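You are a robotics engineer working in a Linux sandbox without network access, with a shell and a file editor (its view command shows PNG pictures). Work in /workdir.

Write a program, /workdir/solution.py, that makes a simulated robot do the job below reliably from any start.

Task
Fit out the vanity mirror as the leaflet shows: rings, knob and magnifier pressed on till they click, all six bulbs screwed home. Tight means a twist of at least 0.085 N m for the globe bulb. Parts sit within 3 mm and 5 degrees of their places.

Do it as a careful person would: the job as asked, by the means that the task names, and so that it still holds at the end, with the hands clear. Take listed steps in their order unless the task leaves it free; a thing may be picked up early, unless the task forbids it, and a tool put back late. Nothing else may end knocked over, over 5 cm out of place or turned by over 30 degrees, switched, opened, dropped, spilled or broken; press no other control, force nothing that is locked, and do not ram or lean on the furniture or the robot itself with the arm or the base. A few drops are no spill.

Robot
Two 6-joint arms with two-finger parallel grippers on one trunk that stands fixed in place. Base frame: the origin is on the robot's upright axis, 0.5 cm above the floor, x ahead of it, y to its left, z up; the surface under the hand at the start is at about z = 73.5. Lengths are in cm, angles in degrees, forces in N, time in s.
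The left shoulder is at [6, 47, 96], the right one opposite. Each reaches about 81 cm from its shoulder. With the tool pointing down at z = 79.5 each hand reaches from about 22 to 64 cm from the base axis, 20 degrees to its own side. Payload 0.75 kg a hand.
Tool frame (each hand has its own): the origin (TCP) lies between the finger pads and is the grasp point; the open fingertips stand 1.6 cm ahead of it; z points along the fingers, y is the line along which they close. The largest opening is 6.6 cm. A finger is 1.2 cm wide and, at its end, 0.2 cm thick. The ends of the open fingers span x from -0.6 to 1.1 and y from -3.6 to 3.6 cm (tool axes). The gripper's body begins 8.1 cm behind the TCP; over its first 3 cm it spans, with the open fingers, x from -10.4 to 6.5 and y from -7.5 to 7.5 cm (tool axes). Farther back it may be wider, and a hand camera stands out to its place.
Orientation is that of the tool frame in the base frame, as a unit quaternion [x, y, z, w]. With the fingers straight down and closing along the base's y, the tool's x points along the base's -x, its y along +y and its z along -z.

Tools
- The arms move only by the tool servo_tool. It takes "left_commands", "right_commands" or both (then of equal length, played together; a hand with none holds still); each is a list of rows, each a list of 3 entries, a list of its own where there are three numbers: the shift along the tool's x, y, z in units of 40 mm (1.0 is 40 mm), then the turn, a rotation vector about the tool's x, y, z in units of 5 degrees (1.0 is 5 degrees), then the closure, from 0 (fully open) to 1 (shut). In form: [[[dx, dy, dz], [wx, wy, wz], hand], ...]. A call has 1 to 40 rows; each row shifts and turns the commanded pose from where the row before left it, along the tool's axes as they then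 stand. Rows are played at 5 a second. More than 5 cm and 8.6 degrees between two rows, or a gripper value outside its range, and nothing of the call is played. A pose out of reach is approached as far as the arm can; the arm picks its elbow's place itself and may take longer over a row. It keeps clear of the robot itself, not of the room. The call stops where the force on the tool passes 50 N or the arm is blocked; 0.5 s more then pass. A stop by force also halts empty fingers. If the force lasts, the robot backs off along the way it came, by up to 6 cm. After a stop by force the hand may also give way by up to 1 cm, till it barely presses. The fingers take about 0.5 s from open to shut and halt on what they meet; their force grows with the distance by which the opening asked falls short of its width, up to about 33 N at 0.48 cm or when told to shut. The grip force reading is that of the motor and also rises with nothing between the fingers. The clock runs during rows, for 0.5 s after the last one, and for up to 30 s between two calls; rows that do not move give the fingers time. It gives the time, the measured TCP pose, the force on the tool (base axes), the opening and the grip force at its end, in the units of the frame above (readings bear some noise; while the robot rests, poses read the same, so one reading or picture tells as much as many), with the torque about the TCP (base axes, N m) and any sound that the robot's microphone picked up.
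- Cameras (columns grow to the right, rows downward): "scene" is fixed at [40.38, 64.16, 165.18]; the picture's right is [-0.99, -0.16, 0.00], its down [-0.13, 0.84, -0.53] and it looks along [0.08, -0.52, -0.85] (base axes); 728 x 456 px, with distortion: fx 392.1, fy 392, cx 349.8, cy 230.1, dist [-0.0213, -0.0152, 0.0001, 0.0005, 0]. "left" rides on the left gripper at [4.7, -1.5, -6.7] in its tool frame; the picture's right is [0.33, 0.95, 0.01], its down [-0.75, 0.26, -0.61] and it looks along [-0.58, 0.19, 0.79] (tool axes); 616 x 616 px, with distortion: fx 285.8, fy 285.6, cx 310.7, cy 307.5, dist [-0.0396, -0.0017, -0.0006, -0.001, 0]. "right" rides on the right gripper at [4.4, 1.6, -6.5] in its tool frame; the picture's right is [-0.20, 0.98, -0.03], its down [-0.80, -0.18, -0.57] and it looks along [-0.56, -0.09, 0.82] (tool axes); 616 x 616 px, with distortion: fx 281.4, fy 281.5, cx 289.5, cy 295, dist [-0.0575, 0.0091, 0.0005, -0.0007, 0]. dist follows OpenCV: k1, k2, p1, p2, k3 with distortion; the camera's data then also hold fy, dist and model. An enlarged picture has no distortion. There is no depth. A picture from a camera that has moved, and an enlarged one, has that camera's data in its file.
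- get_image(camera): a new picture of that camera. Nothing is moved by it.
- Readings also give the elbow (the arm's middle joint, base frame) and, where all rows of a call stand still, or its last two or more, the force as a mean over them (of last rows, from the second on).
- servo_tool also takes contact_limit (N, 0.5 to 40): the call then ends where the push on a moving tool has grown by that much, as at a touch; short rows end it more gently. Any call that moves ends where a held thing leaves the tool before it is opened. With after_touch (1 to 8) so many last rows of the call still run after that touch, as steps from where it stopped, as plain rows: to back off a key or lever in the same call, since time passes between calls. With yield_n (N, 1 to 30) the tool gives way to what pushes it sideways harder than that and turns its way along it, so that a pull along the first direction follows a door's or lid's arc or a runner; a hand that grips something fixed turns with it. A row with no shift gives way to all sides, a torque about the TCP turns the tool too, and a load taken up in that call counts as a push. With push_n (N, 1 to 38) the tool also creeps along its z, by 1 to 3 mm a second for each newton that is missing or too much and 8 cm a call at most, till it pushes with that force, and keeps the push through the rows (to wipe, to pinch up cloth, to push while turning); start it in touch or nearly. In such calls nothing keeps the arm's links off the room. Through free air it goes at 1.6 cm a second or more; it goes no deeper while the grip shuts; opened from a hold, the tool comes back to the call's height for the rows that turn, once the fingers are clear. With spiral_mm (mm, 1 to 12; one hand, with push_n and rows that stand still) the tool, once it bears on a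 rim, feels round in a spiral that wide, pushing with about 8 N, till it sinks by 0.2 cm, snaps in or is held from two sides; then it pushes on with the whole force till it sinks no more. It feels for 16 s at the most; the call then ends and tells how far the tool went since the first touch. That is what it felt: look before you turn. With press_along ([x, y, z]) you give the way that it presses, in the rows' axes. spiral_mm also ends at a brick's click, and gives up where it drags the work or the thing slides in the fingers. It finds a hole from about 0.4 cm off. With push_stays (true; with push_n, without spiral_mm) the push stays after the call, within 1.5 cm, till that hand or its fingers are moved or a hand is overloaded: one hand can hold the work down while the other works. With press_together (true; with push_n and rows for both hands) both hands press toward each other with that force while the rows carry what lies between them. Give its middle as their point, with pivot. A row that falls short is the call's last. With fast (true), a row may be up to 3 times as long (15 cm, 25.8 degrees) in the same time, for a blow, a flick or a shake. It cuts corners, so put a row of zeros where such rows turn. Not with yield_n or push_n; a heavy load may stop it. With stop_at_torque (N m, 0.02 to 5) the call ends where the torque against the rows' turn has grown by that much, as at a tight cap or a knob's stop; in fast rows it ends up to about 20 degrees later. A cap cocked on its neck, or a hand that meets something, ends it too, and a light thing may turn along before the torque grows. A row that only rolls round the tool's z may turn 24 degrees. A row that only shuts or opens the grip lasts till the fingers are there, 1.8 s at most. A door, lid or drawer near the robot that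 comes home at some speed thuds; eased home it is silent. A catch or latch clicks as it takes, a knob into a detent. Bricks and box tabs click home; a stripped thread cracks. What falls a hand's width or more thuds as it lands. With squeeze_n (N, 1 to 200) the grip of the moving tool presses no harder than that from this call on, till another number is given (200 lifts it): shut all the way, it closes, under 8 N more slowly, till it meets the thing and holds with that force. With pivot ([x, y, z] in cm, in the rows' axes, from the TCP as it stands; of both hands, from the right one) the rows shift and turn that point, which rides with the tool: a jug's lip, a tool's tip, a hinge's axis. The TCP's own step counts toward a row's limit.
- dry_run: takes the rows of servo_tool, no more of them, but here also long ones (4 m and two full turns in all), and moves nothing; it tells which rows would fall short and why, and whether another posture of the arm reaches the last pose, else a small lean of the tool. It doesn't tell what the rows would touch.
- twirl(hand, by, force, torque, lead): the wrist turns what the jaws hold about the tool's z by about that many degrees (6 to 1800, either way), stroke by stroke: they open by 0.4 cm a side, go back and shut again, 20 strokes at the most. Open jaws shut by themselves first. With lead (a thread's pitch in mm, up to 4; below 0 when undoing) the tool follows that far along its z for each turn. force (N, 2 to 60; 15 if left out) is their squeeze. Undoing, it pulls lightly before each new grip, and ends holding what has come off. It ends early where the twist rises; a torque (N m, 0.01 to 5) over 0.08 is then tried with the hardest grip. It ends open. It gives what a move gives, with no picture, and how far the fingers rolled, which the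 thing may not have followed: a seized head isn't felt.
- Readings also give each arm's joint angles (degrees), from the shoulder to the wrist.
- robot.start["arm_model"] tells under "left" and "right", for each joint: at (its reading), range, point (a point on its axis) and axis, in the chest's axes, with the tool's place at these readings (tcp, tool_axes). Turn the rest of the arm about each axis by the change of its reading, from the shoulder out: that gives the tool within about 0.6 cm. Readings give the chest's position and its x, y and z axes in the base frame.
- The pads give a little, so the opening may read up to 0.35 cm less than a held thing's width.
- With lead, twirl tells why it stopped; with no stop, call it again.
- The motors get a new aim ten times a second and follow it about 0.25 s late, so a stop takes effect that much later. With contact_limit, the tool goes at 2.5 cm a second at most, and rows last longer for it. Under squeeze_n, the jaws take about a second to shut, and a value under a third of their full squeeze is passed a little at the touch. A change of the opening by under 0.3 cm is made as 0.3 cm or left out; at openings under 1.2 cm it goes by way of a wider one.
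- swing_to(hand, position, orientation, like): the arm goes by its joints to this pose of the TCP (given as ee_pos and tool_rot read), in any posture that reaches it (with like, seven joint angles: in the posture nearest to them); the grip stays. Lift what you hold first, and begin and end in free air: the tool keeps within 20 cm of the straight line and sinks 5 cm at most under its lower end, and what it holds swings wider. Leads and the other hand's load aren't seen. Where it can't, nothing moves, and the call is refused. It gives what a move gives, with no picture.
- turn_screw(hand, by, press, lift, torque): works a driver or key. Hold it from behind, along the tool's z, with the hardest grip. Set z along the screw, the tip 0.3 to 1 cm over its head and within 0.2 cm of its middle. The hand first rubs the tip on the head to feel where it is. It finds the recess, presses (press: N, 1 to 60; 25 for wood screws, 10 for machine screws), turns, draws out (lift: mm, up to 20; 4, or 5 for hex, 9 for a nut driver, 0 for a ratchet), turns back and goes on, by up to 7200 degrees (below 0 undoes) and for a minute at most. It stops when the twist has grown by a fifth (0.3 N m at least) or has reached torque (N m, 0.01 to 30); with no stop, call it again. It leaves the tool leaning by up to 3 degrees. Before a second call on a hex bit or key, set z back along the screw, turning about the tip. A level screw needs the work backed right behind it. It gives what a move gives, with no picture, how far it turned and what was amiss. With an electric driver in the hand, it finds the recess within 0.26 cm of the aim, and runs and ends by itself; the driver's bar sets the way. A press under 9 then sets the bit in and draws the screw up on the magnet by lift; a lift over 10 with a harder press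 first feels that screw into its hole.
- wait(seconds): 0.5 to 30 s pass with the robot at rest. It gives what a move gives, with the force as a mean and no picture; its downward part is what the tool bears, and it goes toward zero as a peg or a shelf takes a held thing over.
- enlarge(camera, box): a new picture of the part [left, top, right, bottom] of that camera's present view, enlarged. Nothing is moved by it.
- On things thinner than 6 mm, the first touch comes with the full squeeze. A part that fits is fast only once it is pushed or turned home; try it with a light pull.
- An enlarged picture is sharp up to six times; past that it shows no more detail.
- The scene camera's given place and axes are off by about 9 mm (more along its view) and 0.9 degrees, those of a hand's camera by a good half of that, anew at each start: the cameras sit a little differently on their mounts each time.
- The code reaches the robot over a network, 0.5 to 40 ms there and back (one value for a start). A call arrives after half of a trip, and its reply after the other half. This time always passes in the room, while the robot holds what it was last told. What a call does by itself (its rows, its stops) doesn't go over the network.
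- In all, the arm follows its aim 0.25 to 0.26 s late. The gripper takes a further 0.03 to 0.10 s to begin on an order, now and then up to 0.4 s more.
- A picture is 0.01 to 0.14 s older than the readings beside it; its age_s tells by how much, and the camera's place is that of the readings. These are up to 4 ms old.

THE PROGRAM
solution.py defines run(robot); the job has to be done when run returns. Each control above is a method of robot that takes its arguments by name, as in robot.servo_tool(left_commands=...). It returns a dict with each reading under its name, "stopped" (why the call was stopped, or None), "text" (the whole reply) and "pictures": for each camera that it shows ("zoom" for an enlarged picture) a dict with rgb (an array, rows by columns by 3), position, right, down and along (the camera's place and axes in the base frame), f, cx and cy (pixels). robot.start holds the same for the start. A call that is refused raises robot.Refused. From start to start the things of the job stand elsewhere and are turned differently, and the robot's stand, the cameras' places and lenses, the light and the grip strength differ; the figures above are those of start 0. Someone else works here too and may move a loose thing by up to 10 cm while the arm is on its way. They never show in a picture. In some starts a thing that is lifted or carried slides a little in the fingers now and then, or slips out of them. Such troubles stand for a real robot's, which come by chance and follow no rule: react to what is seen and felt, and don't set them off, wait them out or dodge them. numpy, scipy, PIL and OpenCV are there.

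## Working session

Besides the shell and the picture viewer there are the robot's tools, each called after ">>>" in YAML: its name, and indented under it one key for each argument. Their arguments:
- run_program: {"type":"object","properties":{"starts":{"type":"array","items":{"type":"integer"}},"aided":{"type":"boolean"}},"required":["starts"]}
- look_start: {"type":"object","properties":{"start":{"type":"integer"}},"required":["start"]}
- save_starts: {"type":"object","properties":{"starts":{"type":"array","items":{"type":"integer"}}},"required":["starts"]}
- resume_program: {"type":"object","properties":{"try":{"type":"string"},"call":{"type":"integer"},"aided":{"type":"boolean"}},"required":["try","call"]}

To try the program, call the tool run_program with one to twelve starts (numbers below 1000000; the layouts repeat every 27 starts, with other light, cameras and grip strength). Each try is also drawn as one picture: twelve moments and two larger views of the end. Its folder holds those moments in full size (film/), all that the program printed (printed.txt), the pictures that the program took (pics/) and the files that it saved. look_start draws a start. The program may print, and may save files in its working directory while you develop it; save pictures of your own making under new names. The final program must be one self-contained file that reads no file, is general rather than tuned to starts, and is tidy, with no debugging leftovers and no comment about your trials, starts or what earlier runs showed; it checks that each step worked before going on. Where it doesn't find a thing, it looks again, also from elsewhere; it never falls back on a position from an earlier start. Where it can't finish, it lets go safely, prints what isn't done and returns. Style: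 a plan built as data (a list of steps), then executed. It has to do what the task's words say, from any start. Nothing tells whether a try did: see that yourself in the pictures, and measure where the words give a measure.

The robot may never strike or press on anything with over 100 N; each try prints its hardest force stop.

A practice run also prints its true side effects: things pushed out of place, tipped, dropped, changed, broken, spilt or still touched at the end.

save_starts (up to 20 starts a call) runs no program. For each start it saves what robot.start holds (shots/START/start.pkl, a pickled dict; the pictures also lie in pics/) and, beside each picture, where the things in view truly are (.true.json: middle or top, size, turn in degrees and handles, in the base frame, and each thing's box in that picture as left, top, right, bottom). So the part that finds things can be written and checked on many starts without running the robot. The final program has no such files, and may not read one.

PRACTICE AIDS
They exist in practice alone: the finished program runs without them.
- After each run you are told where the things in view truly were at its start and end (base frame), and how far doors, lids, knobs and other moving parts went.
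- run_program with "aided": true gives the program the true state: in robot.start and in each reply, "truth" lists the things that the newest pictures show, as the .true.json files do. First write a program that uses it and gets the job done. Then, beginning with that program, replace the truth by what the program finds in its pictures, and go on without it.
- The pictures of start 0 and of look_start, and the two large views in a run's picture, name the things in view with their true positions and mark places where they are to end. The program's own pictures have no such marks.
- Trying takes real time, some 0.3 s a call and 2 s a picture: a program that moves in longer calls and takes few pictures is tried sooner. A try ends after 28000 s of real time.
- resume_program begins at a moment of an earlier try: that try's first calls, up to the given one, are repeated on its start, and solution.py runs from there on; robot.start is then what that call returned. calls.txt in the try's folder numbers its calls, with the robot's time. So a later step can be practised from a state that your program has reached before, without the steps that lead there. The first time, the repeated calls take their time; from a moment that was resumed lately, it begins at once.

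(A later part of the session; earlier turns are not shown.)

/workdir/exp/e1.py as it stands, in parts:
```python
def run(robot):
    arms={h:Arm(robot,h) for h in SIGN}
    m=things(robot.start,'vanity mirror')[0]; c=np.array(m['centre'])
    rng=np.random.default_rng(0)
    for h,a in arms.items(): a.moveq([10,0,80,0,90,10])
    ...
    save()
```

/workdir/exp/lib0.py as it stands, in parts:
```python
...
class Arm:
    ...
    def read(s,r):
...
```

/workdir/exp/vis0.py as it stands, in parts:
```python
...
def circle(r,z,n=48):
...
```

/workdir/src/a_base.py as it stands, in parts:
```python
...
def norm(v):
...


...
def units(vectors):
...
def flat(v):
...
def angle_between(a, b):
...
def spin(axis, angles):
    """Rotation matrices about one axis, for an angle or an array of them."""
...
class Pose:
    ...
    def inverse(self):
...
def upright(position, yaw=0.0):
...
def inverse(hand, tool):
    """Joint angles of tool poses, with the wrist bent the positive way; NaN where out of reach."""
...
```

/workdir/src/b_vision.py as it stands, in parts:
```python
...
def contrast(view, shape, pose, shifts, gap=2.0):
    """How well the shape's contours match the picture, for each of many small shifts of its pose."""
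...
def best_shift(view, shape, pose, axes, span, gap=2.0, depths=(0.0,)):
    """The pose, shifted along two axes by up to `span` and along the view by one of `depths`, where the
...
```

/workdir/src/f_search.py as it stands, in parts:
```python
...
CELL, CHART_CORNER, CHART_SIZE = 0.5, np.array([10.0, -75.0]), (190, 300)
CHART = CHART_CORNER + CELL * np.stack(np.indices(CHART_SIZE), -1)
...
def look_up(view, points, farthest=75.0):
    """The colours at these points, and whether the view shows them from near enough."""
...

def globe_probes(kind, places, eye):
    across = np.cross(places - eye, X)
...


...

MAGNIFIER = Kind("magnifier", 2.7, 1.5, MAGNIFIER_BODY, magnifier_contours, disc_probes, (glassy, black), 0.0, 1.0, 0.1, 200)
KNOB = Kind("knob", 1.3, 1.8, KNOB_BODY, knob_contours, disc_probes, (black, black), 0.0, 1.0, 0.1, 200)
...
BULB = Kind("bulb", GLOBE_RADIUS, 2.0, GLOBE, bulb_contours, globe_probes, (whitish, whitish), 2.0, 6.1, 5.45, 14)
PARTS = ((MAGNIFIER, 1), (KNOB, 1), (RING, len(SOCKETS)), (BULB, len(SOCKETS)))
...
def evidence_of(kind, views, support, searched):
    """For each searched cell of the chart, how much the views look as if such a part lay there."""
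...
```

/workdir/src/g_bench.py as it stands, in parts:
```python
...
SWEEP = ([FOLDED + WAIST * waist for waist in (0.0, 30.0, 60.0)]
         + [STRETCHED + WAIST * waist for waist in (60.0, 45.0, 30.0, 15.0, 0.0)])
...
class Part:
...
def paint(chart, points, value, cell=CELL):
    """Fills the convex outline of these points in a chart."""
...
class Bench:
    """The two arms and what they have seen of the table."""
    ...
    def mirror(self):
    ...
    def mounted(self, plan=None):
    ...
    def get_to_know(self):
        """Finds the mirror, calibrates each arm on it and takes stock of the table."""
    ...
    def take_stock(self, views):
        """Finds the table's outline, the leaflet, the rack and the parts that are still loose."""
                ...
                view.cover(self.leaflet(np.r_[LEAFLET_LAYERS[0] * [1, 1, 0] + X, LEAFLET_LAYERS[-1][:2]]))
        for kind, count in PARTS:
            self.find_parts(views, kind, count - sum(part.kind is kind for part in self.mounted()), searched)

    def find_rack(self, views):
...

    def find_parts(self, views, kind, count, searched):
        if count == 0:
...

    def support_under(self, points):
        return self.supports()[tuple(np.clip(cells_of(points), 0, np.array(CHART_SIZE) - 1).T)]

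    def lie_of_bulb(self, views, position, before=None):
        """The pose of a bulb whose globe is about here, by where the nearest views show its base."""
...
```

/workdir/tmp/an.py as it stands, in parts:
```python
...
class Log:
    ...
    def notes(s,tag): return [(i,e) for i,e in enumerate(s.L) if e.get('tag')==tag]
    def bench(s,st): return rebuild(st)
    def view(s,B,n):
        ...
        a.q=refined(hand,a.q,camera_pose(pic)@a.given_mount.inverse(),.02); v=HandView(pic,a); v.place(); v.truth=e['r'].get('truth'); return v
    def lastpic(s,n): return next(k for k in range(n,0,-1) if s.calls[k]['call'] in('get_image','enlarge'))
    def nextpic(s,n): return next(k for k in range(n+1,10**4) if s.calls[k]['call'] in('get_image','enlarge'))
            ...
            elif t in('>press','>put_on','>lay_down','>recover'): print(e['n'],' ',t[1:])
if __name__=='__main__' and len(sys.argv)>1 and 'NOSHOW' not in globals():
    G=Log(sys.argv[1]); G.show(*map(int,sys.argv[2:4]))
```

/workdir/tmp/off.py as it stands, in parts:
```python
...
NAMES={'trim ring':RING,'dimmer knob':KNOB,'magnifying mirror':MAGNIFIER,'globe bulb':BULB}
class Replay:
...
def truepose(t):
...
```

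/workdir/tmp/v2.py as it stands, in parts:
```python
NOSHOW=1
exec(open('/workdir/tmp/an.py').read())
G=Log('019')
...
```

View /workdir/tmp/m0.png

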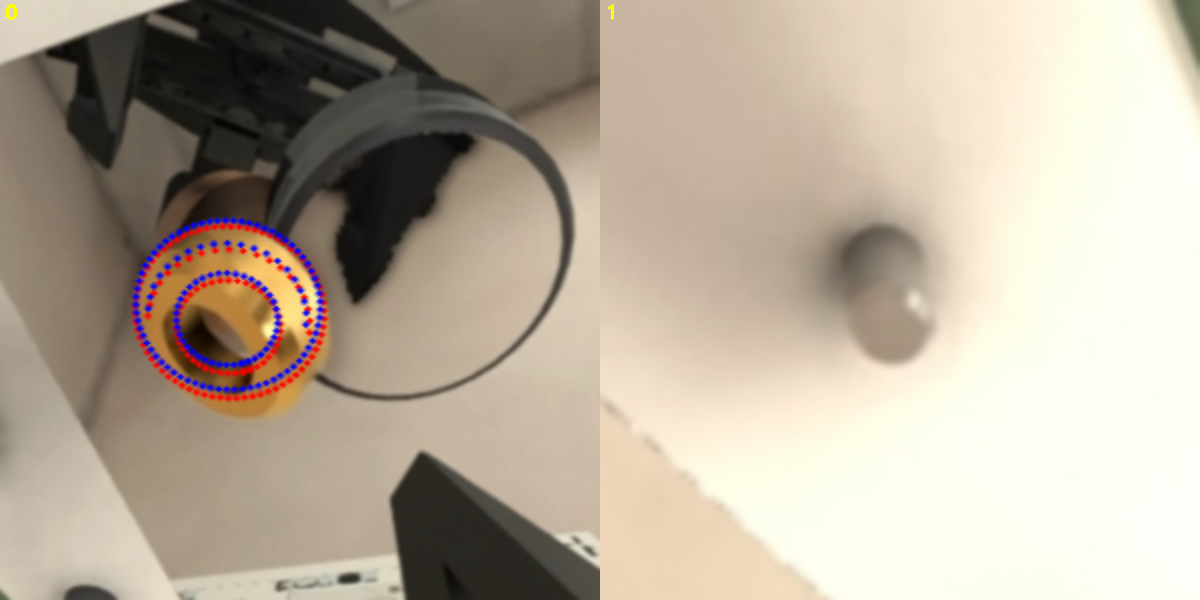

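```bash
cd /workdir && python - <<'EOF'
p='src/f_search.py'; s=open(p).read()
s=s.replace('''def globe_probes(kind''','''def wall_probes(kind, places, eye):
    """Points on the near wall, each paired with one on the top and one beyond the wall's mirror image."""
    rays = (spin(Z, np.linspace(-65.0, 65.0, 7)) @ units((eye - places) * [1, 1, 0]).T).transpose(2, 0, 1)
    wall, top = places[:, None] + kind.radius * rays + Z * kind.height / 2.0, places + Z * kind.height
    return np.tile(wall, (1, 2, 1)), np.hstack([top[:, None] + (kind.radius - 0.9) * rays, wall - 2.2 * Z + 0.5 * rays]), top


def globe_probes(kind''')
s=s.replace("magnifier_contours, disc_probes, (glassy, black)","magnifier_contours, wall_probes, (black, glassy)")
open(p,'w').write(s)
p='src/g_bench.py'; s=open(p).read()
a=s.index("    def find_parts("); b=s.index("    def support_under")
s=s[:a]+'''    def find_parts(self, views, searched):
        """Takes the likeliest place of any kind of part that is still wanted, again and again."""
        wanted = {kind: count - sum(part.kind is kind for part in self.mounted()) for kind, count in PARTS}
        supports = self.supports()
        evidence = {kind: evidence_of(kind, views, supports, searched) * np.where(supports > self.table, 0.8, 1.0)
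                    for kind in wanted if wanted[kind]}
        self.evidence = evidence  # DEV
        while any(wanted.values()):
            kind = max((kind for kind in wanted if wanted[kind]), key=lambda kind: evidence[kind].max())
            cell = np.unravel_index(evidence[kind].argmax(), CHART_SIZE)
            if evidence[kind][cell] < 0.35:
                break
            pose = upright(np.r_[CHART[cell], supports[cell] + kind.lying])
            self.loose.append(Part(kind, self.lie_of_bulb(views, pose.p) if kind is BULB else pose))
            self.loose[-1].ev = evidence[kind][cell]  # DEV
            for other, chart in evidence.items():
                paint(chart, pose(circle(0.85 * (kind.radius + other.radius), 0.0)), 0.0)

'''+s[b:]
s=s.replace('''        for kind, count in PARTS:
            self.find_parts(views, kind, count - sum(part.kind is kind for part in self.mounted()), searched)
''','''        self.find_parts(views, searched > 0)
''')
open(p,'w').write(s)
EOF
cat > tmp/c6.py <<'EOF'
NOSHOW=1
exec(open('/workdir/tmp/an.py').read())
def verify(B,views,kind,p):
    vs=sorted([v for v in views if look_up(v,p+circle(kind.radius+.5,0,12))[1].mean()>.9],key=lambda v:norm(v.pose.p-p))[:4]; shape=globe_contours if kind is BULB else kind.contours
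    if not vs: return 0
    return np.mean([contrast(v,shape,best_shift(v,shape,upright(p),[X,Y],.7,1.),np.zeros((1,3)),1.5)[0] for v in vs])
def report(B,views,T):
    m=[t for t in T if t['name']=='vanity mirror'][0]; D=upright(np.add(m['centre'],[0,0,.5]),m['yaw'])@B.mirror.inverse(); used=set(); E=[];AX=[];bad=[]
    for t in T:
        if t['name'] not in NAMES: continue
        P=truepose(t)
        if any(norm((D@q.pose).p-P.p)<1.5 for q in B.mounted()): continue
        c=[p for p in B.loose if p.kind is NAMES[t['name']]]; p=min(c,key=lambda p:norm((D@p.pose).p-P.p)) if c else None
        e=norm(flat((D@p.pose).p-P.p)) if p else 9
        if e>1.5: bad.append((t['name'],t['centre'])); continue
        used.add(p); E.append(e)
        if p.kind is BULB: AX.append(round(angle_between((D@p.pose).R[:,2],P.R[:,2])))
    txt=''
    for k,ch in B.evidence.items():
        ps=[p for p in used if p.kind is k]; c=np.unravel_index(ch.argmax(),CHART_SIZE); q=np.r_[CHART[c],B.supports()[c]+k.lying]
        txt+=f" {k.name[0]} {min([p.ev for p in ps] or [0]):.2f}/{min([verify(B,views,k,p.pose.p) for p in ps] or [0]):.2f} vs {ch.max():.2f}/{verify(B,views,k,q):.2f}"
    print(f'err {np.max(E):.2f} axes',*AX,txt,'MISS' if bad else '',*bad,*[('FALSE',p.kind.name,p.pose.p,round(p.ev,2)) for p in B.loose if p not in used])
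def surveys(G):
    for i,e in G.notes('>take_stock'):
        B=G.bench(e['state']); ns=[n for n,c in G.calls.items() if c['call']=='get_image' and n<=e['n']]; k=2*len(SWEEP); ns=ns[:k] if len(ns)<=k+6 else ns[-k:]
        views=[G.view(B,n) for n in ns]; T=[]
        for v in views:
            for t in v.truth or []:
                if not any(t['name']==u['name'] and norm(np.subtract(t['centre'],u['centre']))<.5 for u in T): T.append(t)
        yield e['n'],B,views,T
if __name__=='__main__':
  for a in sys.argv[1:]:
    if a.startswith('018'):
        ts=Bench.take_stock; SW=SWEEP[:]
        def keep(s,views): s.views=views; ts(s,views)
        Bench.take_stock=keep; rb=Replay(a); B=Bench(rb); B.get_to_know(); print(a[-2:],end=' '); report(B,B.views,rb.T); Bench.take_stock=ts
    else:
        for n,B,views,T in surveys(Log(a)): B.take_stock(views); print(n,end=' '); report(B,views,T)
EOF
(python tmp/c6.py 019 018_start30 018_start35 > tmp/o1.txt 2>&1 & python tmp/c6.py 018_start{42,48,50,49,27,39} > tmp/o2.txt 2>&1; wait); cat tmp/o1.txt tmp/o2.txt
```

```text
50 err 0.44 axes 6 7 8 7 2 12  m 0.88/0.52 vs 0.35/0.16 k 0.80/0.77 vs 0.35/0.37 r 0.91/0.80 vs 0.33/0.20 b 0.89/0.68 vs 0.35/0.20  ('FALSE', 'knob', array([ 32.  , -10.  ,  73.55]), np.float64(0.55)) ('FALSE', 'ring', array([ 57.5 , -56.5 ,  73.55]), np.float64(0.52)) ('FALSE', 'ring', array([ 49.5 , -56.  ,  73.55]), np.float64(0.5)) ('FALSE', 'ring', array([ 65.5 , -57.  ,  73.55]), np.float64(0.49)) ('FALSE', 'ring', array([ 83.  , -58.  ,  73.55]), np.float64(0.48)) ('FALSE', 'bulb', array([59.24, -4.82, 77.44]), np.float64(0.48)) ('FALSE', 'bulb', array([58.77, 16.78, 77.55]), np.float64(0.48)) ('FALSE', 'knob', array([63.5 , 40.  , 73.55]), np.float64(0.47)) ('FALSE', 'knob', array([45.5 , 35.5 , 73.55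]), np.float64(0.46)) ('FALSE', 'ring', array([ 90.  , -58.5 ,  73.55]), np.float64(0.46)) ('FALSE', 'ring', array([ 74.  , -57.5 ,  73.55]), np.float64(0.45)) ('FALSE', 'bulb', array([53.77, -5.63, 78.17]), np.float64(0.45)) ('FALSE', 'bulb', array([64.19, 15.27, 76.8 ]), np.float64(0.45)) ('FALSE', 'ring', array([ 61.  , -56.5 ,  73.55]), np.float64(0.45)) ('FALSE', 'ring', array([ 69.  , -57.  ,  73.55]), np.float64(0.44)) ('FALSE', 'ring', array([ 34.  , -55.  ,  73.55]), np.float64(0.44)) ('FALSE', 'bulb', array([39.15, -3.33, 77.07]), np.float64(0.44)) ('FALSE', 'bulb', array([44.12, 21.84, 76.65]), np.float64(0.43)) ('FALSE', 'knob', array([ 31.  , -52.  ,  73.55]), np.float64(0.42)) ('FALSE', 'ring', array([ 53.  , -56.  ,  73.55]), np.float64(0.42)) ('FALSE', 'bulb', array([45.53, -4.68, 77.66]), np.float64(0.42)) ('FALSE', 'ring', array([ 77.5 , -57.5 ,  73.55]), np.float64(0.42)) ('FALSE', 'knob', array([36.  , 56.  , 73.55]), np.float64(0.42)) ('FALSE', 'bulb', array([50.83, 18.43, 77.89]), np.float64(0.42)) ('FALSE', 'ring', array([100.5 , -49.5 ,  73.55]), np.float64(0.41)) ('FALSE', 'knob', array([46.  , -8.  , 73.55]), np.float64(0.41)) ('FALSE', 'knob', array([32.  , -7.  , 73.55]), np.float64(0.41)) ('FALSE', 'ring', array([101.5 , -31.  ,  73.55]), np.float64(0.39)) ('FALSE', 'knob', array([42.  , -7.  , 73.55]), np.float64(0.39)) ('FALSE', 'knob', array([49.5 , -8.5 , 73.55]), np.float64(0.39)) ('FALSE', 'knob', array([ 30.  , -42.  ,  73.55]), np.float64(0.39)) ('FALSE', 'ring', array([101.5 , -35.5 ,  73.55]), np.float64(0.39)) ('FALSE', 'ring', array([ 86.5 , -58.  ,  73.55]), np.float64(0.39)) ('FALSE', 'bulb', array([76.48, 64.63, 75.13]), np.float64(0.38)) ('FALSE', 'ring', array([101.  , -43.  ,  73.55]), np.float64(0.38)) ('FALSE', 'bulb', array([40.1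,  4.5, 78.1]), np.float64(0.38)) ('FALSE', 'bulb', array([47.61, 36.81, 77.31]), np.float64(0.37)) ('FALSE', 'bulb', array([41.92, 12.13, 77.98]), np.float64(0.37)) ('FALSE', 'knob', array([100.  ,  61.5 ,  73.55]), np.float64(0.37)) ('FALSE', 'knob', array([36.  , 53.5 , 73.55]), np.float64(0.37)) ('FALSE', 'ring', array([101.  , -39.5 ,  73.55]), np.float64(0.37)) ('FALSE', 'knob', array([50.5 , 25.  , 73.55]), np.float64(0.37)) ('FALSE', 'ring', array([54.  , 40.5 , 73.55]), np.float64(0.37)) ('FALSE', 'ring', array([45.5 , 28.5 , 73.55]), np.float64(0.37)) ('FALSE', 'knob', array([ 81.  , -27.  ,  73.55]), np.float64(0.36)) ('FALSE', 'bulb', array([51.85, -1.48, 78.35]), np.float64(0.36)) ('FALSE', 'knob', array([52.  , -8.5 , 73.55]), np.float64(0.36)) ('FALSE', 'ring', array([101.5 , -27.5 ,  73.55]), np.float64(0.35)) ('FALSE', 'bulb', array([46.73,  0.63, 78.82]), np.float64(0.35)) ('FALSE', 'ring', array([ 41.  , -55.5 ,  73.55]), np.float64(0.35))
115 err 0.45 axes 6 7 8 7 2 12  m 0.89/0.52 vs 0.33/0.00 k 0.83/0.73 vs 0.35/0.30 r 0.91/0.80 vs 0.34/0.20 b 0.90/0.69 vs 0.34/0.20  ('FALSE', 'ring', array([46.5 , 36.  , 73.53]), np.float64(0.53)) ('FALSE', 'knob', array([64.  , 39.5 , 73.53]), np.float64(0.53)) ('FALSE', 'knob', array([ 32.  , -10.  ,  73.53]), np.float64(0.52)) ('FALSE', 'bulb', array([49.39, 37.44, 74.86]), np.float64(0.52)) ('FALSE', 'ring', array([ 58.  , -56.5 ,  73.53]), np.float64(0.5)) ('FALSE', 'ring', array([ 50.  , -56.  ,  73.53]), np.float64(0.49)) ('FALSE', 'bulb', array([59.38, -4.73, 77.26]), np.float64(0.48)) ('FALSE', 'ring', array([ 84.  , -58.  ,  75.63]), np.float64(0.48)) ('FALSE', 'ring', array([ 66.  , -57.  ,  73.53]), np.float64(0.48)) ('FALSE', 'ring', array([46.  , 29.  , 73.53]), np.float64(0.46)) ('FALSE', 'bulb', array([64.21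, 15.31, 76.7 ]), np.float64(0.46)) ('FALSE', 'bulb', array([59.38, 15.99, 78.02]), np.float64(0.46)) ('FALSE', 'bulb', array([53.87, -5.12, 78.26]), np.float64(0.44)) ('FALSE', 'ring', array([ 35.  , -55.  ,  73.53]), np.float64(0.44)) ('FALSE', 'ring', array([ 61.5 , -56.5 ,  73.53]), np.float64(0.44)) ('FALSE', 'ring', array([ 69.5 , -57.  ,  73.53]), np.float64(0.44)) ('FALSE', 'bulb', array([43.97, 19.64, 77.56]), np.float64(0.44)) ('FALSE', 'ring', array([ 78.  , -57.5 ,  75.63]), np.float64(0.44)) ('FALSE', 'knob', array([46.5 , -7.5 , 73.53]), np.float64(0.44)) ('FALSE', 'bulb', array([38.98, -3.27, 76.97]), np.float64(0.44)) ('FALSE', 'knob', array([41.  , -7.  , 73.53]), np.float64(0.43)) ('FALSE', 'ring', array([ 54.  , -56.  ,  73.53]), np.float64(0.42)) ('FALSE', 'knob', array([43.5 , -7.5 , 73.53]), np.float64(0.42)) ('FALSE', 'bulb', array([45.43, -3.62, 77.72]), np.float64(0.42)) ('FALSE', 'knob', array([51.5 , -8.5 , 73.53]), np.float64(0.42)) ('FALSE', 'bulb', array([50.47, 19.03, 78.03]), np.float64(0.42)) ('FALSE', 'ring', array([ 88.  , -58.  ,  75.63]), np.float64(0.41)) ('FALSE', 'magnifier', array([101.  , -34.5 ,  73.53]), np.float64(0.41)) ('FALSE', 'ring', array([100.5 , -49.5 ,  73.53]), np.float64(0.41)) ('FALSE', 'ring', array([101.  , -42.  ,  73.53]), np.float64(0.4)) ('FALSE', 'ring', array([ 74.5 , -57.  ,  75.63]), np.float64(0.39)) ('FALSE', 'knob', array([99.5 , 61.5 , 73.53]), np.float64(0.39)) ('FALSE', 'knob', array([32.  , -7.5 , 73.53]), np.float64(0.39)) ('FALSE', 'ring', array([46.5 , 32.5 , 73.53]), np.float64(0.39)) ('FALSE', 'bulb', array([51.4 , 28.63, 75.44]), np.float64(0.38)) ('FALSE', 'magnifier', array([64.  , -8.  , 73.53]), np.float64(0.38)) ('FALSE', 'ring', array([101.  , -45.5 ,  73.53]), np.float64(0.38)) ('FALSE',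 'bulb', array([52.01, -3.21, 77.94]), np.float64(0.38)) ('FALSE', 'bulb', array([40.45, 13.71, 80.38]), np.float64(0.38)) ('FALSE', 'ring', array([102.  , -30.  ,  73.53]), np.float64(0.38)) ('FALSE', 'bulb', array([39.97,  4.57, 78.14]), np.float64(0.37)) ('FALSE', 'ring', array([ 92.  , -58.5 ,  73.53]), np.float64(0.37)) ('FALSE', 'knob', array([49.  , -8.5 , 73.53]), np.float64(0.37)) ('FALSE', 'knob', array([50.  , 25.  , 73.53]), np.float64(0.36)) ('FALSE', 'ring', array([54.  , 40.5 , 73.53]), np.float64(0.36)) ('FALSE', 'knob', array([54.  , -9.  , 73.53]), np.float64(0.36)) ('FALSE', 'ring', array([59.5 , 26.  , 73.53]), np.float64(0.36)) ('FALSE', 'ring', array([ 42.  , -55.5 ,  73.53]), np.float64(0.36)) ('FALSE', 'magnifier', array([36.  , 54.  , 73.53]), np.float64(0.36)) ('FALSE', 'bulb', array([40.76,  8.21, 78.23]), np.float64(0.35)) ('FALSE', 'ring', array([64.  , 26.5 , 73.53]), np.float64(0.35)) ('FALSE', 'bulb', array([57.68, -2.81, 79.19]), np.float64(0.35)) ('FALSE', 'bulb', array([38.92, 66.78, 75.9 ]), np.float64(0.35)) ('FALSE', 'knob', array([ 97.5 , -33.  ,  73.53]), np.float64(0.35))
178 err 0.33 axes 6 7 8 2 2 12  m 0.71/0.52 vs 0.34/0.24 k 0.87/0.73 vs 0.34/0.22 r 0.91/0.79 vs 0.35/0.26 b 0.90/0.69 vs 0.34/0.31  ('FALSE', 'knob', array([ 32.  , -10.  ,  73.52]), np.float64(0.54)) ('FALSE', 'ring', array([ 65.5 , -57.  ,  73.52]), np.float64(0.51)) ('FALSE', 'ring', array([ 58.  , -56.5 ,  73.52]), np.float64(0.5)) ('FALSE', 'knob', array([64.  , 39.5 , 73.52]), np.float64(0.5)) ('FALSE', 'ring', array([ 49.5 , -56.  ,  73.52]), np.float64(0.49)) ('FALSE', 'bulb', array([59.23, -4.53, 77.37]), np.float64(0.48)) ('FALSE', 'ring', array([ 83.5 , -58.  ,  73.52]), np.float64(0.47)) ('FALSE', 'bulb', array([58.96, 16.63, 77.84]), np.float64(0.47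)) ('FALSE', 'bulb', array([64.32, 15.33, 76.57]), np.float64(0.47)) ('FALSE', 'ring', array([ 34.5 , -55.  ,  73.52]), np.float64(0.45)) ('FALSE', 'ring', array([ 69.  , -57.  ,  73.52]), np.float64(0.44)) ('FALSE', 'ring', array([ 61.5 , -56.5 ,  73.52]), np.float64(0.44)) ('FALSE', 'bulb', array([39.24, -3.3 , 77.54]), np.float64(0.44)) ('FALSE', 'bulb', array([43.83, 20.38, 78.  ]), np.float64(0.43)) ('FALSE', 'bulb', array([53.76, -5.71, 78.07]), np.float64(0.43)) ('FALSE', 'knob', array([40.5 , -7.  , 73.52]), np.float64(0.43)) ('FALSE', 'ring', array([ 75.  , -57.5 ,  73.52]), np.float64(0.42)) ('FALSE', 'ring', array([ 90.5 , -58.5 ,  73.52]), np.float64(0.42)) ('FALSE', 'ring', array([101.  , -49.5 ,  73.52]), np.float64(0.42)) ('FALSE', 'knob', array([44.5 , -7.5 , 73.52]), np.float64(0.42)) ('FALSE', 'ring', array([46.  , 35.  , 73.52]), np.float64(0.42)) ('FALSE', 'magnifier', array([101.  , -35.  ,  73.52]), np.float64(0.42)) ('FALSE', 'bulb', array([45.6 , -2.78, 78.44]), np.float64(0.42)) ('FALSE', 'bulb', array([50.44, 18.73, 77.9 ]), np.float64(0.41)) ('FALSE', 'ring', array([101.  , -44.5 ,  73.52]), np.float64(0.4)) ('FALSE', 'ring', array([102.  , -30.5 ,  73.52]), np.float64(0.4)) ('FALSE', 'knob', array([47.  , -7.5 , 73.52]), np.float64(0.4)) ('FALSE', 'knob', array([32.  , -7.5 , 73.52]), np.float64(0.39)) ('FALSE', 'ring', array([101.  , -39.5 ,  73.52]), np.float64(0.39)) ('FALSE', 'knob', array([49.5 , -8.  , 73.52]), np.float64(0.39)) ('FALSE', 'ring', array([ 54.  , -56.  ,  73.52]), np.float64(0.39)) ('FALSE', 'knob', array([52.5 , -9.  , 73.52]), np.float64(0.38)) ('FALSE', 'knob', array([100.  ,  61.5 ,  73.52]), np.float64(0.38)) ('FALSE', 'magnifier', array([64.  , -8.  , 73.52]), np.float64(0.38)) ('FALSE', 'ring', array([ 87.  , -58.  ,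  73.52]), np.float64(0.38)) ('FALSE', 'ring', array([54.  , 40.5 , 73.52]), np.float64(0.38)) ('FALSE', 'ring', array([ 78.5 , -57.5 ,  73.52]), np.float64(0.38)) ('FALSE', 'bulb', array([44.18, 12.13, 78.26]), np.float64(0.38)) ('FALSE', 'bulb', array([40.13,  4.52, 78.12]), np.float64(0.37)) ('FALSE', 'knob', array([49.  , 10.  , 76.12]), np.float64(0.37)) ('FALSE', 'bulb', array([51.4 , -3.49, 77.99]), np.float64(0.37)) ('FALSE', 'bulb', array([57.61, -2.85, 79.63]), np.float64(0.37)) ('FALSE', 'ring', array([45.5 , 28.5 , 73.52]), np.float64(0.37)) ('FALSE', 'knob', array([ 83.  , -27.  ,  73.52]), np.float64(0.36)) ('FALSE', 'bulb', array([42.05, 16.29, 79.21]), np.float64(0.36)) ('FALSE', 'bulb', array([76.89, 64.47, 75.39]), np.float64(0.35)) ('FALSE', 'knob', array([ 31.  , -51.5 ,  73.52]), np.float64(0.35)) ('FALSE', 'bulb', array([41.06,  9.89, 78.62]), np.float64(0.35))
363 err 0.89 axes 6 7 8 7 2 12  m 0.55/0.46 vs 0.33/0.00 k 0.86/0.73 vs 0.35/0.21 r 0.74/0.65 vs 0.34/0.29 b 0.90/0.68 vs 0.35/0.36  ('FALSE', 'knob', array([ 32.  , -10.  ,  73.51]), np.float64(0.52)) ('FALSE', 'ring', array([ 57.  , -56.5 ,  73.51]), np.float64(0.51)) ('FALSE', 'ring', array([ 65.5 , -57.  ,  73.51]), np.float64(0.5)) ('FALSE', 'ring', array([ 49.5 , -56.  ,  73.51]), np.float64(0.49)) ('FALSE', 'knob', array([63.  , 39.5 , 73.51]), np.float64(0.49)) ('FALSE', 'bulb', array([59.48, -4.43, 77.61]), np.float64(0.48)) ('FALSE', 'ring', array([ 60.5 , -56.5 ,  73.51]), np.float64(0.47)) ('FALSE', 'bulb', array([58.75, 17.03, 77.45]), np.float64(0.47)) ('FALSE', 'ring', array([100.  , -49.5 ,  73.51]), np.float64(0.46)) ('FALSE', 'bulb', array([64.05, 15.19, 76.81]), np.float64(0.46)) ('FALSE', 'ring', array([ 34.5 , -55.  ,  73.51]), np.float64(0.45)) ('FALSE', 'bulb', array([53.6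 , -5.51, 78.25]), np.float64(0.45)) ('FALSE', 'ring', array([ 83.5 , -58.  ,  73.51]), np.float64(0.45)) ('FALSE', 'ring', array([101.  , -43.  ,  73.51]), np.float64(0.44)) ('FALSE', 'ring', array([101.5 , -31.  ,  73.51]), np.float64(0.44)) ('FALSE', 'ring', array([ 69.  , -57.  ,  73.51]), np.float64(0.44)) ('FALSE', 'ring', array([101.5 , -35.5 ,  73.51]), np.float64(0.44)) ('FALSE', 'ring', array([ 75.5 , -57.5 ,  73.51]), np.float64(0.44)) ('FALSE', 'bulb', array([39.61, -3.36, 77.8 ]), np.float64(0.44)) ('FALSE', 'knob', array([36.  , 56.  , 73.51]), np.float64(0.43)) ('FALSE', 'ring', array([101.  , -39.  ,  73.51]), np.float64(0.43)) ('FALSE', 'knob', array([45.5 , 35.5 , 73.51]), np.float64(0.43)) ('FALSE', 'bulb', array([44.23, 22.04, 76.38]), np.float64(0.43)) ('FALSE', 'knob', array([35.5 , 48.5 , 73.51]), np.float64(0.43)) ('FALSE', 'bulb', array([45.09, -2.67, 79.01]), np.float64(0.42)) ('FALSE', 'bulb', array([50.35, 19.08, 78.02]), np.float64(0.41)) ('FALSE', 'knob', array([45.  , -7.5 , 73.51]), np.float64(0.41)) ('FALSE', 'ring', array([ 53.5 , -56.  ,  73.51]), np.float64(0.41)) ('FALSE', 'knob', array([53.  , -9.  , 73.51]), np.float64(0.4)) ('FALSE', 'knob', array([ 31.  , -52.  ,  73.51]), np.float64(0.39)) ('FALSE', 'knob', array([40.5 , -7.  , 73.51]), np.float64(0.39)) ('FALSE', 'ring', array([ 90.5 , -58.5 ,  73.51]), np.float64(0.39)) ('FALSE', 'ring', array([100.5 , -53.  ,  73.51]), np.float64(0.39)) ('FALSE', 'bulb', array([41.76, 11.92, 78.24]), np.float64(0.39)) ('FALSE', 'knob', array([50.5 , -8.5 , 73.51]), np.float64(0.38)) ('FALSE', 'knob', array([48.  , -8.  , 73.51]), np.float64(0.38)) ('FALSE', 'knob', array([32.  , -7.5 , 73.51]), np.float64(0.38)) ('FALSE', 'bulb', array([39.95,  4.53, 78.11]), np.float64(0.38)) ('FALSE', 'bulb',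 array([50.51, -1.09, 79.36]), np.float64(0.38)) ('FALSE', 'bulb', array([57.6 , -2.86, 79.34]), np.float64(0.37)) ('FALSE', 'magnifier', array([64.  , -8.  , 73.51]), np.float64(0.37)) ('FALSE', 'ring', array([ 87.  , -58.  ,  73.51]), np.float64(0.37)) ('FALSE', 'ring', array([45.5 , 29.  , 73.51]), np.float64(0.37)) ('FALSE', 'ring', array([ 41.5 , -55.5 ,  73.51]), np.float64(0.36)) ('FALSE', 'knob', array([100.5 ,  61.5 ,  73.51]), np.float64(0.36)) ('FALSE', 'ring', array([100.  , -56.5 ,  73.51]), np.float64(0.36)) ('FALSE', 'ring', array([54.  , 40.5 , 73.51]), np.float64(0.36)) ('FALSE', 'knob', array([65.5 , 39.5 , 73.51]), np.float64(0.35)) ('FALSE', 'knob', array([38.  , 64.5 , 73.51]), np.float64(0.35))
407 err 1.32 axes 6 7 8 7 2 12  m 0.50/0.28 vs 0.30/0.00 k 0.87/0.74 vs 0.34/0.35 r 0.74/0.63 vs 0.33/0.10 b 0.90/0.70 vs 0.35/0.31  ('FALSE', 'knob', array([ 32.  , -10.  ,  73.52]), np.float64(0.55)) ('FALSE', 'ring', array([ 58.  , -56.5 ,  73.52]), np.float64(0.52)) ('FALSE', 'ring', array([ 50.  , -56.  ,  73.52]), np.float64(0.51)) ('FALSE', 'knob', array([64.  , 39.5 , 73.52]), np.float64(0.5)) ('FALSE', 'ring', array([ 66.  , -57.  ,  73.52]), np.float64(0.49)) ('FALSE', 'ring', array([ 84.  , -58.  ,  73.52]), np.float64(0.48)) ('FALSE', 'bulb', array([63.15, 14.18, 77.27]), np.float64(0.47)) ('FALSE', 'bulb', array([59.4 , -4.62, 77.41]), np.float64(0.47)) ('FALSE', 'bulb', array([58.69, 16.91, 77.44]), np.float64(0.46)) ('FALSE', 'ring', array([ 75.5 , -57.5 ,  73.52]), np.float64(0.46)) ('FALSE', 'ring', array([ 61.5 , -56.5 ,  73.52]), np.float64(0.45)) ('FALSE', 'bulb', array([53.64, -5.24, 78.21]), np.float64(0.45)) ('FALSE', 'ring', array([ 34.5 , -55.  ,  73.52]), np.float64(0.44)) ('FALSE', 'bulb', array([44.53, -1.34, 79.75]), np.float64(0.44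)) ('FALSE', 'ring', array([ 69.5 , -57.  ,  73.52]), np.float64(0.44)) ('FALSE', 'bulb', array([44.13, 22.02, 76.5 ]), np.float64(0.43)) ('FALSE', 'bulb', array([39.02, -3.29, 76.9 ]), np.float64(0.43)) ('FALSE', 'ring', array([ 53.5 , -56.  ,  73.52]), np.float64(0.43)) ('FALSE', 'knob', array([45.5 , -7.5 , 73.52]), np.float64(0.42)) ('FALSE', 'ring', array([ 90.5 , -58.5 ,  73.52]), np.float64(0.42)) ('FALSE', 'bulb', array([50.63, 18.77, 77.79]), np.float64(0.41)) ('FALSE', 'magnifier', array([101.5 , -28.  ,  73.52]), np.float64(0.41)) ('FALSE', 'knob', array([45.5 , 35.5 , 73.52]), np.float64(0.41)) ('FALSE', 'knob', array([40.5 , -6.5 , 73.52]), np.float64(0.4)) ('FALSE', 'knob', array([50.  , -8.5 , 73.52]), np.float64(0.4)) ('FALSE', 'knob', array([ 31.  , -52.  ,  73.52]), np.float64(0.39)) ('FALSE', 'knob', array([32.  , -7.  , 73.52]), np.float64(0.39)) ('FALSE', 'ring', array([100.5 , -49.5 ,  73.52]), np.float64(0.39)) ('FALSE', 'bulb', array([49.71, -1.31, 79.2 ]), np.float64(0.38)) ('FALSE', 'magnifier', array([64.  , -8.  , 73.52]), np.float64(0.38)) ('FALSE', 'magnifier', array([36.  , 54.  , 73.52]), np.float64(0.38)) ('FALSE', 'knob', array([52.5 , -9.  , 73.52]), np.float64(0.38)) ('FALSE', 'ring', array([101.5 , -32.5 ,  73.52]), np.float64(0.38)) ('FALSE', 'ring', array([101.  , -37.5 ,  73.52]), np.float64(0.38)) ('FALSE', 'bulb', array([41.74, 11.58, 78.07]), np.float64(0.38)) ('FALSE', 'bulb', array([40.08,  4.43, 77.97]), np.float64(0.38)) ('FALSE', 'knob', array([100.  ,  61.5 ,  73.52]), np.float64(0.37)) ('FALSE', 'bulb', array([57.73, -2.78, 79.22]), np.float64(0.37)) ('FALSE', 'ring', array([101.  , -43.5 ,  73.52]), np.float64(0.37)) ('FALSE', 'ring', array([54.  , 40.5 , 73.52]), np.float64(0.37)) ('FALSE', 'ring', array([45.5 , 28.5 ,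 73.52]), np.float64(0.36)) ('FALSE', 'knob', array([43.  , -7.5 , 73.52]), np.float64(0.36)) ('FALSE', 'bulb', array([44.46, 12.56, 78.03]), np.float64(0.36)) ('FALSE', 'knob', array([ 30.  , -42.  ,  73.52]), np.float64(0.35)) ('FALSE', 'ring', array([ 42.  , -55.5 ,  73.52]), np.float64(0.35)) ('FALSE', 'bulb', array([45.08,  7.08, 78.09]), np.float64(0.35)) ('FALSE', 'ring', array([ 79.  , -57.5 ,  73.52]), np.float64(0.35)) ('FALSE', 'bulb', array([42.16, 16.49, 79.35]), np.float64(0.35))
< truncated lines 6-11 >
...67]), np.float64(0.49)) ('FALSE', 'ring', array([ 49.  , -59.5 ,  73.67]), np.float64(0.48)) ('FALSE', 'ring', array([ 56.5 , -58.5 ,  73.67]), np.float64(0.48)) ('FALSE', 'bulb', array([59.4 , -5.  , 77.24]), np.float64(0.48)) ('FALSE', 'bulb', array([57.23,  2.12, 78.04]), np.float64(0.48)) ('FALSE', 'ring', array([51.5 , 32.5 , 75.77]), np.float64(0.48)) ('FALSE', 'bulb', array([58.29,  7.88, 77.6 ]), np.float64(0.47)) ('FALSE', 'ring', array([ 64.5 , -57.5 ,  73.67]), np.float64(0.47)) ('FALSE', 'ring', array([ 69.5 , -57.  ,  73.67]), np.float64(0.46)) ('FALSE', 'ring', array([ 61.  , -58.  ,  73.67]), np.float64(0.46)) ('FALSE', 'ring', array([37.5 , 26.  , 75.77]), np.float64(0.46)) ('FALSE', 'ring', array([ 41.  , -60.5 ,  73.67]), np.float64(0.46)) ('FALSE', 'bulb', array([34.17, 13.27, 77.56]), np.float64(0.45)) ('FALSE', 'ring', array([51.  , 25.  , 75.77]), np.float64(0.45)) ('FALSE', 'ring', array([ 77.  , -56.  ,  73.67]), np.float64(0.45)) ('FALSE', 'bulb', array([35.47, -6.79, 76.45]), np.float64(0.45)) ('FALSE', 'ring', array([ 35.  , -52.  ,  73.67]), np.float64(0.45)) ('FALSE', 'ring', array([ 73.  , -56.5 ,  73.67]), np.float64(0.44)) ('FALSE', 'knob', array([ 87.  , -54.  ,  73.67]), np.float64(0.43)) ('FALSE', 'ring', array([43.5 ,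 23.  , 75.77]), np.float64(0.42)) ('FALSE', 'ring', array([44.  , 32.5 , 75.77]), np.float64(0.42)) ('FALSE', 'bulb', array([57.89,  4.48, 78.06]), np.float64(0.41)) ('FALSE', 'ring', array([ 84.  , -55.  ,  73.67]), np.float64(0.41)) ('FALSE', 'bulb', array([37.5 ,  5.35, 78.09]), np.float64(0.41)) ('FALSE', 'ring', array([ 45.  , -60.  ,  73.67]), np.float64(0.4)) ('FALSE', 'bulb', array([35.77,  2.42, 78.88]), np.float64(0.4)) ('FALSE', 'bulb', array([35.2 , 10.63, 78.78]), np.float64(0.4)) ('FALSE', 'ring', array([38.  , 34.  , 75.77]), np.float64(0.4)) ('FALSE', 'bulb', array([35.35, -3.77, 77.98]), np.float64(0.4)) ('FALSE', 'bulb', array([75.62, 67.09, 75.6 ]), np.float64(0.4)) ('FALSE', 'bulb', array([59.99, 17.37, 76.77]), np.float64(0.4)) ('FALSE', 'bulb', array([38.63, -6.66, 76.73]), np.float64(0.4)) ('FALSE', 'bulb', array([38.05, 13.86, 77.99]), np.float64(0.39)) ('FALSE', 'magnifier', array([ 36.  , -56.5 ,  73.67]), np.float64(0.39)) ('FALSE', 'ring', array([28.5 , -0.5 , 73.67]), np.float64(0.39)) ('FALSE', 'ring', array([ 80.5 , -55.5 ,  73.67]), np.float64(0.39)) ('FALSE', 'bulb', array([51.76, 13.3 , 79.03]), np.float64(0.38)) ('FALSE', 'bulb', array([44.84, 13.1 , 78.04]), np.float64(0.38)) ('FALSE', 'ring', array([ 91.  , -54.  ,  73.67]), np.float64(0.38)) ('FALSE', 'bulb', array([35.18,  4.6 , 78.15]), np.float64(0.37)) ('FALSE', 'bulb', array([38.06, -0.96, 77.39]), np.float64(0.36)) ('FALSE', 'magnifier', array([101.  ,  -6.5 ,  73.67]), np.float64(0.36)) ('FALSE', 'bulb', array([93.  , 52.19, 75.71]), np.float64(0.36)) ('FALSE', 'bulb', array([70.31, 66.19, 75.59]), np.float64(0.36)) ('FALSE', 'knob', array([84.  , 66.5 , 73.67]), np.float64(0.35)) ('FALSE', 'bulb', array([60.55, -5.88, 76.52]), np.float64(0.35))
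49 err 0.51 axes 3 6 6 6 5 6  m 0.78/0.44 vs 0.30/0.08 k 0.73/0.75 vs 0.35/0.06 r 0.89/0.64 vs 0.32/0.15 b 0.85/0.79 vs 0.33/0.20  ('FALSE', 'bulb', array([ 30.45, -16.39,  77.15]), np.float64(0.6)) ('FALSE', 'ring', array([38.  , 20.  , 75.76]), np.float64(0.59)) ('FALSE', 'knob', array([25.5 ,  0.5 , 73.66]), np.float64(0.57)) ('FALSE', 'ring', array([53.5 , 20.  , 75.76]), np.float64(0.56)) ('FALSE', 'ring', array([38.  , 26.5 , 75.76]), np.float64(0.56)) ('FALSE', 'ring', array([53.5 , 28.5 , 75.76]), np.float64(0.55)) ('FALSE', 'bulb', array([30.14,  4.94, 77.88]), np.float64(0.49)) ('FALSE', 'bulb', array([53.91, -6.99, 78.05]), np.float64(0.49)) ('FALSE', 'knob', array([ 82.  , -63.5 ,  73.66]), np.float64(0.48)) ('FALSE', 'ring', array([47.5 , 20.  , 75.76]), np.float64(0.47)) ('FALSE', 'ring', array([53.  , 23.5 , 75.76]), np.float64(0.47)) ('FALSE', 'bulb', array([53.21,  1.68, 78.04]), np.float64(0.47)) ('FALSE', 'ring', array([41.5 , 20.  , 75.76]), np.float64(0.46)) ('FALSE', 'knob', array([ 26.  , -19.  ,  73.66]), np.float64(0.45)) ('FALSE', 'knob', array([ 79.5 , -63.5 ,  73.66]), np.float64(0.45)) ('FALSE', 'knob', array([ 47.5 , -64.5 ,  73.66]), np.float64(0.45)) ('FALSE', 'knob', array([25.5 , -2.  , 73.66]), np.float64(0.45)) ('FALSE', 'knob', array([ 50.5 , -64.5 ,  73.66]), np.float64(0.44)) ('FALSE', 'knob', array([ 86.5 , -63.5 ,  73.66]), np.float64(0.44)) ('FALSE', 'bulb', array([30.77, -6.2 , 78.78]), np.float64(0.44)) ('FALSE', 'knob', array([ 76.  , -63.5 ,  73.66]), np.float64(0.44)) ('FALSE', 'bulb', array([54.44,  5.89, 77.65]), np.float64(0.43)) ('FALSE', 'bulb', array([ 55.57, -15.43,  77.06]), np.float64(0.43)) ('FALSE', 'bulb', array([ 54.8 , -12.47,  78.09]), np.float64(0.43)) ('FALSE', 'bulb', array([30.16,  2.25, 78.18]), np.float64(0.43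)) ('FALSE', 'knob', array([ 53.  , -64.5 ,  73.66]), np.float64(0.42)) ('FALSE', 'bulb', array([ 33.1 , -11.43,  77.8 ]), np.float64(0.42)) ('FALSE', 'ring', array([41.5 , 28.  , 75.76]), np.float64(0.42)) ('FALSE', 'knob', array([ 26.  , -16.  ,  73.66]), np.float64(0.41)) ('FALSE', 'bulb', array([52.95, -4.19, 78.35]), np.float64(0.41)) ('FALSE', 'knob', array([ 26.  , -22.  ,  73.66]), np.float64(0.41)) ('FALSE', 'bulb', array([33.07, -1.9 , 78.48]), np.float64(0.4)) ('FALSE', 'knob', array([ 26.  , -32.  ,  73.66]), np.float64(0.4)) ('FALSE', 'knob', array([26.  , -9.5 , 73.66]), np.float64(0.4)) ('FALSE', 'knob', array([ 66.  , -64.  ,  73.66]), np.float64(0.4)) ('FALSE', 'knob', array([ 56.  , -64.5 ,  73.66]), np.float64(0.4)) ('FALSE', 'knob', array([ 89.5 , -63.  ,  73.66]), np.float64(0.4)) ('FALSE', 'knob', array([ 58.5 , -64.5 ,  73.66]), np.float64(0.4)) ('FALSE', 'bulb', array([30.42, -4.02, 78.17]), np.float64(0.39)) ('FALSE', 'knob', array([25.5 ,  3.  , 73.66]), np.float64(0.39)) ('FALSE', 'ring', array([45.5 , 29.  , 75.76]), np.float64(0.39)) ('FALSE', 'knob', array([ 50.5 , -18.5 ,  73.66]), np.float64(0.39)) ('FALSE', 'bulb', array([46.39,  5.06, 78.42]), np.float64(0.39)) ('FALSE', 'knob', array([25.5 , -5.  , 73.66]), np.float64(0.39)) ('FALSE', 'knob', array([78.5 , 56.5 , 73.66]), np.float64(0.38)) ('FALSE', 'magnifier', array([ 97.5 , -40.  ,  73.66]), np.float64(0.38)) ('FALSE', 'ring', array([49.  , 28.5 , 75.76]), np.float64(0.38)) ('FALSE', 'knob', array([ 61.  , -64.5 ,  73.66]), np.float64(0.38)) ('FALSE', 'bulb', array([40.21,  5.35, 78.52]), np.float64(0.37)) ('FALSE', 'knob', array([ 26.  , -13.5 ,  73.66]), np.float64(0.37)) ('FALSE', 'knob', array([ 68.5 , -63.5 ,  73.66]), np.float64(0.37)) ('FALSE', 'knob', array([ 26.5 , -24.5 ,  73.66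]), np.float64(0.36)) ('FALSE', 'knob', array([ 92.  , -63.  ,  73.66]), np.float64(0.36)) ('FALSE', 'knob', array([ 45.  , -64.5 ,  73.66]), np.float64(0.35)) ('FALSE', 'knob', array([37.  , 33.  , 73.66]), np.float64(0.35)) ('FALSE', 'knob', array([ 63.5 , -64.  ,  73.66]), np.float64(0.35)) ('FALSE', 'bulb', array([ 33.19, -13.64,  77.05]), np.float64(0.35)) ('FALSE', 'knob', array([81.  , 56.5 , 73.66]), np.float64(0.35)) ('FALSE', 'bulb', array([ 29.57, -11.58,  78.23]), np.float64(0.35)) ('FALSE', 'ring', array([41.  , 23.5 , 75.76]), np.float64(0.35))
27 err 0.41 axes 6 4 24 7 6 6  m 0.88/0.62 vs 0.31/0.15 k 0.95/0.87 vs 0.34/0.26 r 0.86/0.69 vs 0.35/0.12 b 0.88/0.63 vs 0.35/0.40  ('FALSE', 'ring', array([ 40.  , -55.5 ,  73.53]), np.float64(0.52)) ('FALSE', 'ring', array([ 48.5 , -56.  ,  73.53]), np.float64(0.51)) ('FALSE', 'ring', array([ 57.5 , -56.5 ,  73.53]), np.float64(0.51)) ('FALSE', 'bulb', array([59.33, -5.15, 77.23]), np.float64(0.5)) ('FALSE', 'bulb', array([54.05, -5.58, 78.13]), np.float64(0.49)) ('FALSE', 'bulb', array([38.64, -3.46, 77.2 ]), np.float64(0.48)) ('FALSE', 'ring', array([ 64.5 , -57.  ,  73.53]), np.float64(0.47)) ('FALSE', 'bulb', array([64.45, 15.28, 76.71]), np.float64(0.47)) ('FALSE', 'bulb', array([58.29, 17.77, 78.87]), np.float64(0.46)) ('FALSE', 'ring', array([ 52.  , -56.  ,  73.53]), np.float64(0.46)) ('FALSE', 'bulb', array([44.54, 21.51, 76.41]), np.float64(0.44)) ('FALSE', 'bulb', array([45.  , -4.13, 77.86]), np.float64(0.43)) ('FALSE', 'ring', array([ 82.  , -58.  ,  73.53]), np.float64(0.43)) ('FALSE', 'ring', array([ 72.  , -57.5 ,  73.53]), np.float64(0.42)) ('FALSE', 'bulb', array([50.06, 18.3 , 77.25]), np.float64(0.42)) ('FALSE', 'bulb', array([43.56, 18.37, 77.93]), np.float64(0.42)) ('FALSE', 'bulb', array([76.81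, 64.49, 75.32]), np.float64(0.42)) ('FALSE', 'ring', array([101.  , -47.5 ,  73.53]), np.float64(0.41)) ('FALSE', 'knob', array([ 78.5 , -24.  ,  73.53]), np.float64(0.41)) ('FALSE', 'ring', array([ 68.  , -57.  ,  73.53]), np.float64(0.41)) ('FALSE', 'ring', array([ 61.  , -56.5 ,  73.53]), np.float64(0.41)) ('FALSE', 'ring', array([101.5 , -39.  ,  73.53]), np.float64(0.41)) ('FALSE', 'bulb', array([44.85, 11.6 , 76.85]), np.float64(0.4)) ('FALSE', 'ring', array([45.5 , 34.5 , 73.53]), np.float64(0.4)) ('FALSE', 'ring', array([ 75.5 , -57.5 ,  73.53]), np.float64(0.39)) ('FALSE', 'knob', array([32.  , -7.5 , 73.53]), np.float64(0.39)) ('FALSE', 'bulb', array([40.31,  4.91, 78.53]), np.float64(0.39)) ('FALSE', 'ring', array([101.5 , -35.5 ,  73.53]), np.float64(0.39)) ('FALSE', 'knob', array([63.5 , 39.5 , 73.53]), np.float64(0.38)) ('FALSE', 'ring', array([101.  , -43.  ,  73.53]), np.float64(0.38)) ('FALSE', 'knob', array([ 31.  , -33.5 ,  73.53]), np.float64(0.38)) ('FALSE', 'ring', array([ 88.5 , -58.5 ,  73.53]), np.float64(0.37)) ('FALSE', 'bulb', array([41.39, 14.78, 79.4 ]), np.float64(0.37)) ('FALSE', 'bulb', array([49.77, -5.07, 77.81]), np.float64(0.37)) ('FALSE', 'knob', array([ 82.  , -26.  ,  73.53]), np.float64(0.37)) ('FALSE', 'bulb', array([59.16, -7.3 , 77.47]), np.float64(0.36)) ('FALSE', 'ring', array([63.5 , 36.5 , 75.63]), np.float64(0.36)) ('FALSE', 'bulb', array([39.81, 66.56, 75.67]), np.float64(0.36)) ('FALSE', 'bulb', array([61.78, 10.58, 77.99]), np.float64(0.36)) ('FALSE', 'bulb', array([91.16, 63.41, 75.68]), np.float64(0.36)) ('FALSE', 'knob', array([ 31.  , -25.5 ,  73.53]), np.float64(0.36)) ('FALSE', 'bulb', array([85.1 , 63.94, 75.69]), np.float64(0.36)) ('FALSE', 'ring', array([47.5 , 26.5 , 73.53]), np.float64(0.35)) ('FALSE', 'bulb',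 array([57.01, -3.01, 79.27]), np.float64(0.35)) ('FALSE', 'ring', array([100.5 , -51.  ,  73.53]), np.float64(0.35)) ('FALSE', 'bulb', array([39.3 ,  1.07, 78.79]), np.float64(0.35))
39 err 0.47 axes 12 3 7 7 4  m 0.80/0.71 vs 0.33/0.11 k 0.87/0.88 vs 0.32/0.20 r 0.88/0.73 vs 0.35/0.21 b 0.90/0.79 vs 0.34/0.21 MISS ('globe bulb', [30.1, 33.3, 76.1]) ('FALSE', 'knob', array([19.5 , 14.  , 74.57]), np.float64(0.66)) ('FALSE', 'knob', array([19.5 , 10.5 , 74.57]), np.float64(0.62)) ('FALSE', 'knob', array([19.  , 16.5 , 74.57]), np.float64(0.59)) ('FALSE', 'knob', array([21.  , -2.  , 74.57]), np.float64(0.56)) ('FALSE', 'ring', array([20.  ,  6.  , 74.57]), np.float64(0.51)) ('FALSE', 'ring', array([46.  , 22.5 , 76.67]), np.float64(0.5)) ('FALSE', 'ring', array([32.5 , 13.5 , 76.67]), np.float64(0.48)) ('FALSE', 'ring', array([32.  , 22.  , 76.67]), np.float64(0.48)) ('FALSE', 'bulb', array([29.96,  1.23, 77.59]), np.float64(0.47)) ('FALSE', 'ring', array([47.  , 15.  , 76.67]), np.float64(0.46)) ('FALSE', 'bulb', array([44.18,  2.22, 78.75]), np.float64(0.45)) ('FALSE', 'bulb', array([ 55.04, -17.15,  78.5 ]), np.float64(0.45)) ('FALSE', 'bulb', array([ 43.42, -18.99,  79.03]), np.float64(0.43)) ('FALSE', 'knob', array([21.  ,  1.5 , 74.57]), np.float64(0.42)) ('FALSE', 'bulb', array([34.26, -6.37, 78.58]), np.float64(0.42)) ('FALSE', 'ring', array([39.5 , 14.  , 76.67]), np.float64(0.42)) ('FALSE', 'bulb', array([37.23,  1.26, 79.13]), np.float64(0.4)) ('FALSE', 'ring', array([47.  , 18.5 , 76.67]), np.float64(0.39)) ('FALSE', 'bulb', array([ 33.71, -20.06,  78.72]), np.float64(0.39)) ('FALSE', 'bulb', array([31.14, -8.06, 78.88]), np.float64(0.39)) ('FALSE', 'ring', array([21.5 , -7.5 , 74.57]), np.float64(0.38)) ('FALSE', 'bulb', array([ 32.41, -14.35,  78.46]), np.float64(0.38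)) ('FALSE', 'bulb', array([31.1 , -5.79, 79.34]), np.float64(0.38)) ('FALSE', 'bulb', array([ 33.78, -24.37,  79.6 ]), np.float64(0.38)) ('FALSE', 'bulb', array([ 48.44, -18.66,  78.07]), np.float64(0.37)) ('FALSE', 'bulb', array([51.3 ,  5.19, 78.16]), np.float64(0.37)) ('FALSE', 'bulb', array([51.63,  0.37, 79.35]), np.float64(0.37)) ('FALSE', 'ring', array([35.5 , 22.5 , 76.67]), np.float64(0.36)) ('FALSE', 'bulb', array([ 35.08, -12.26,  78.83]), np.float64(0.35))
```

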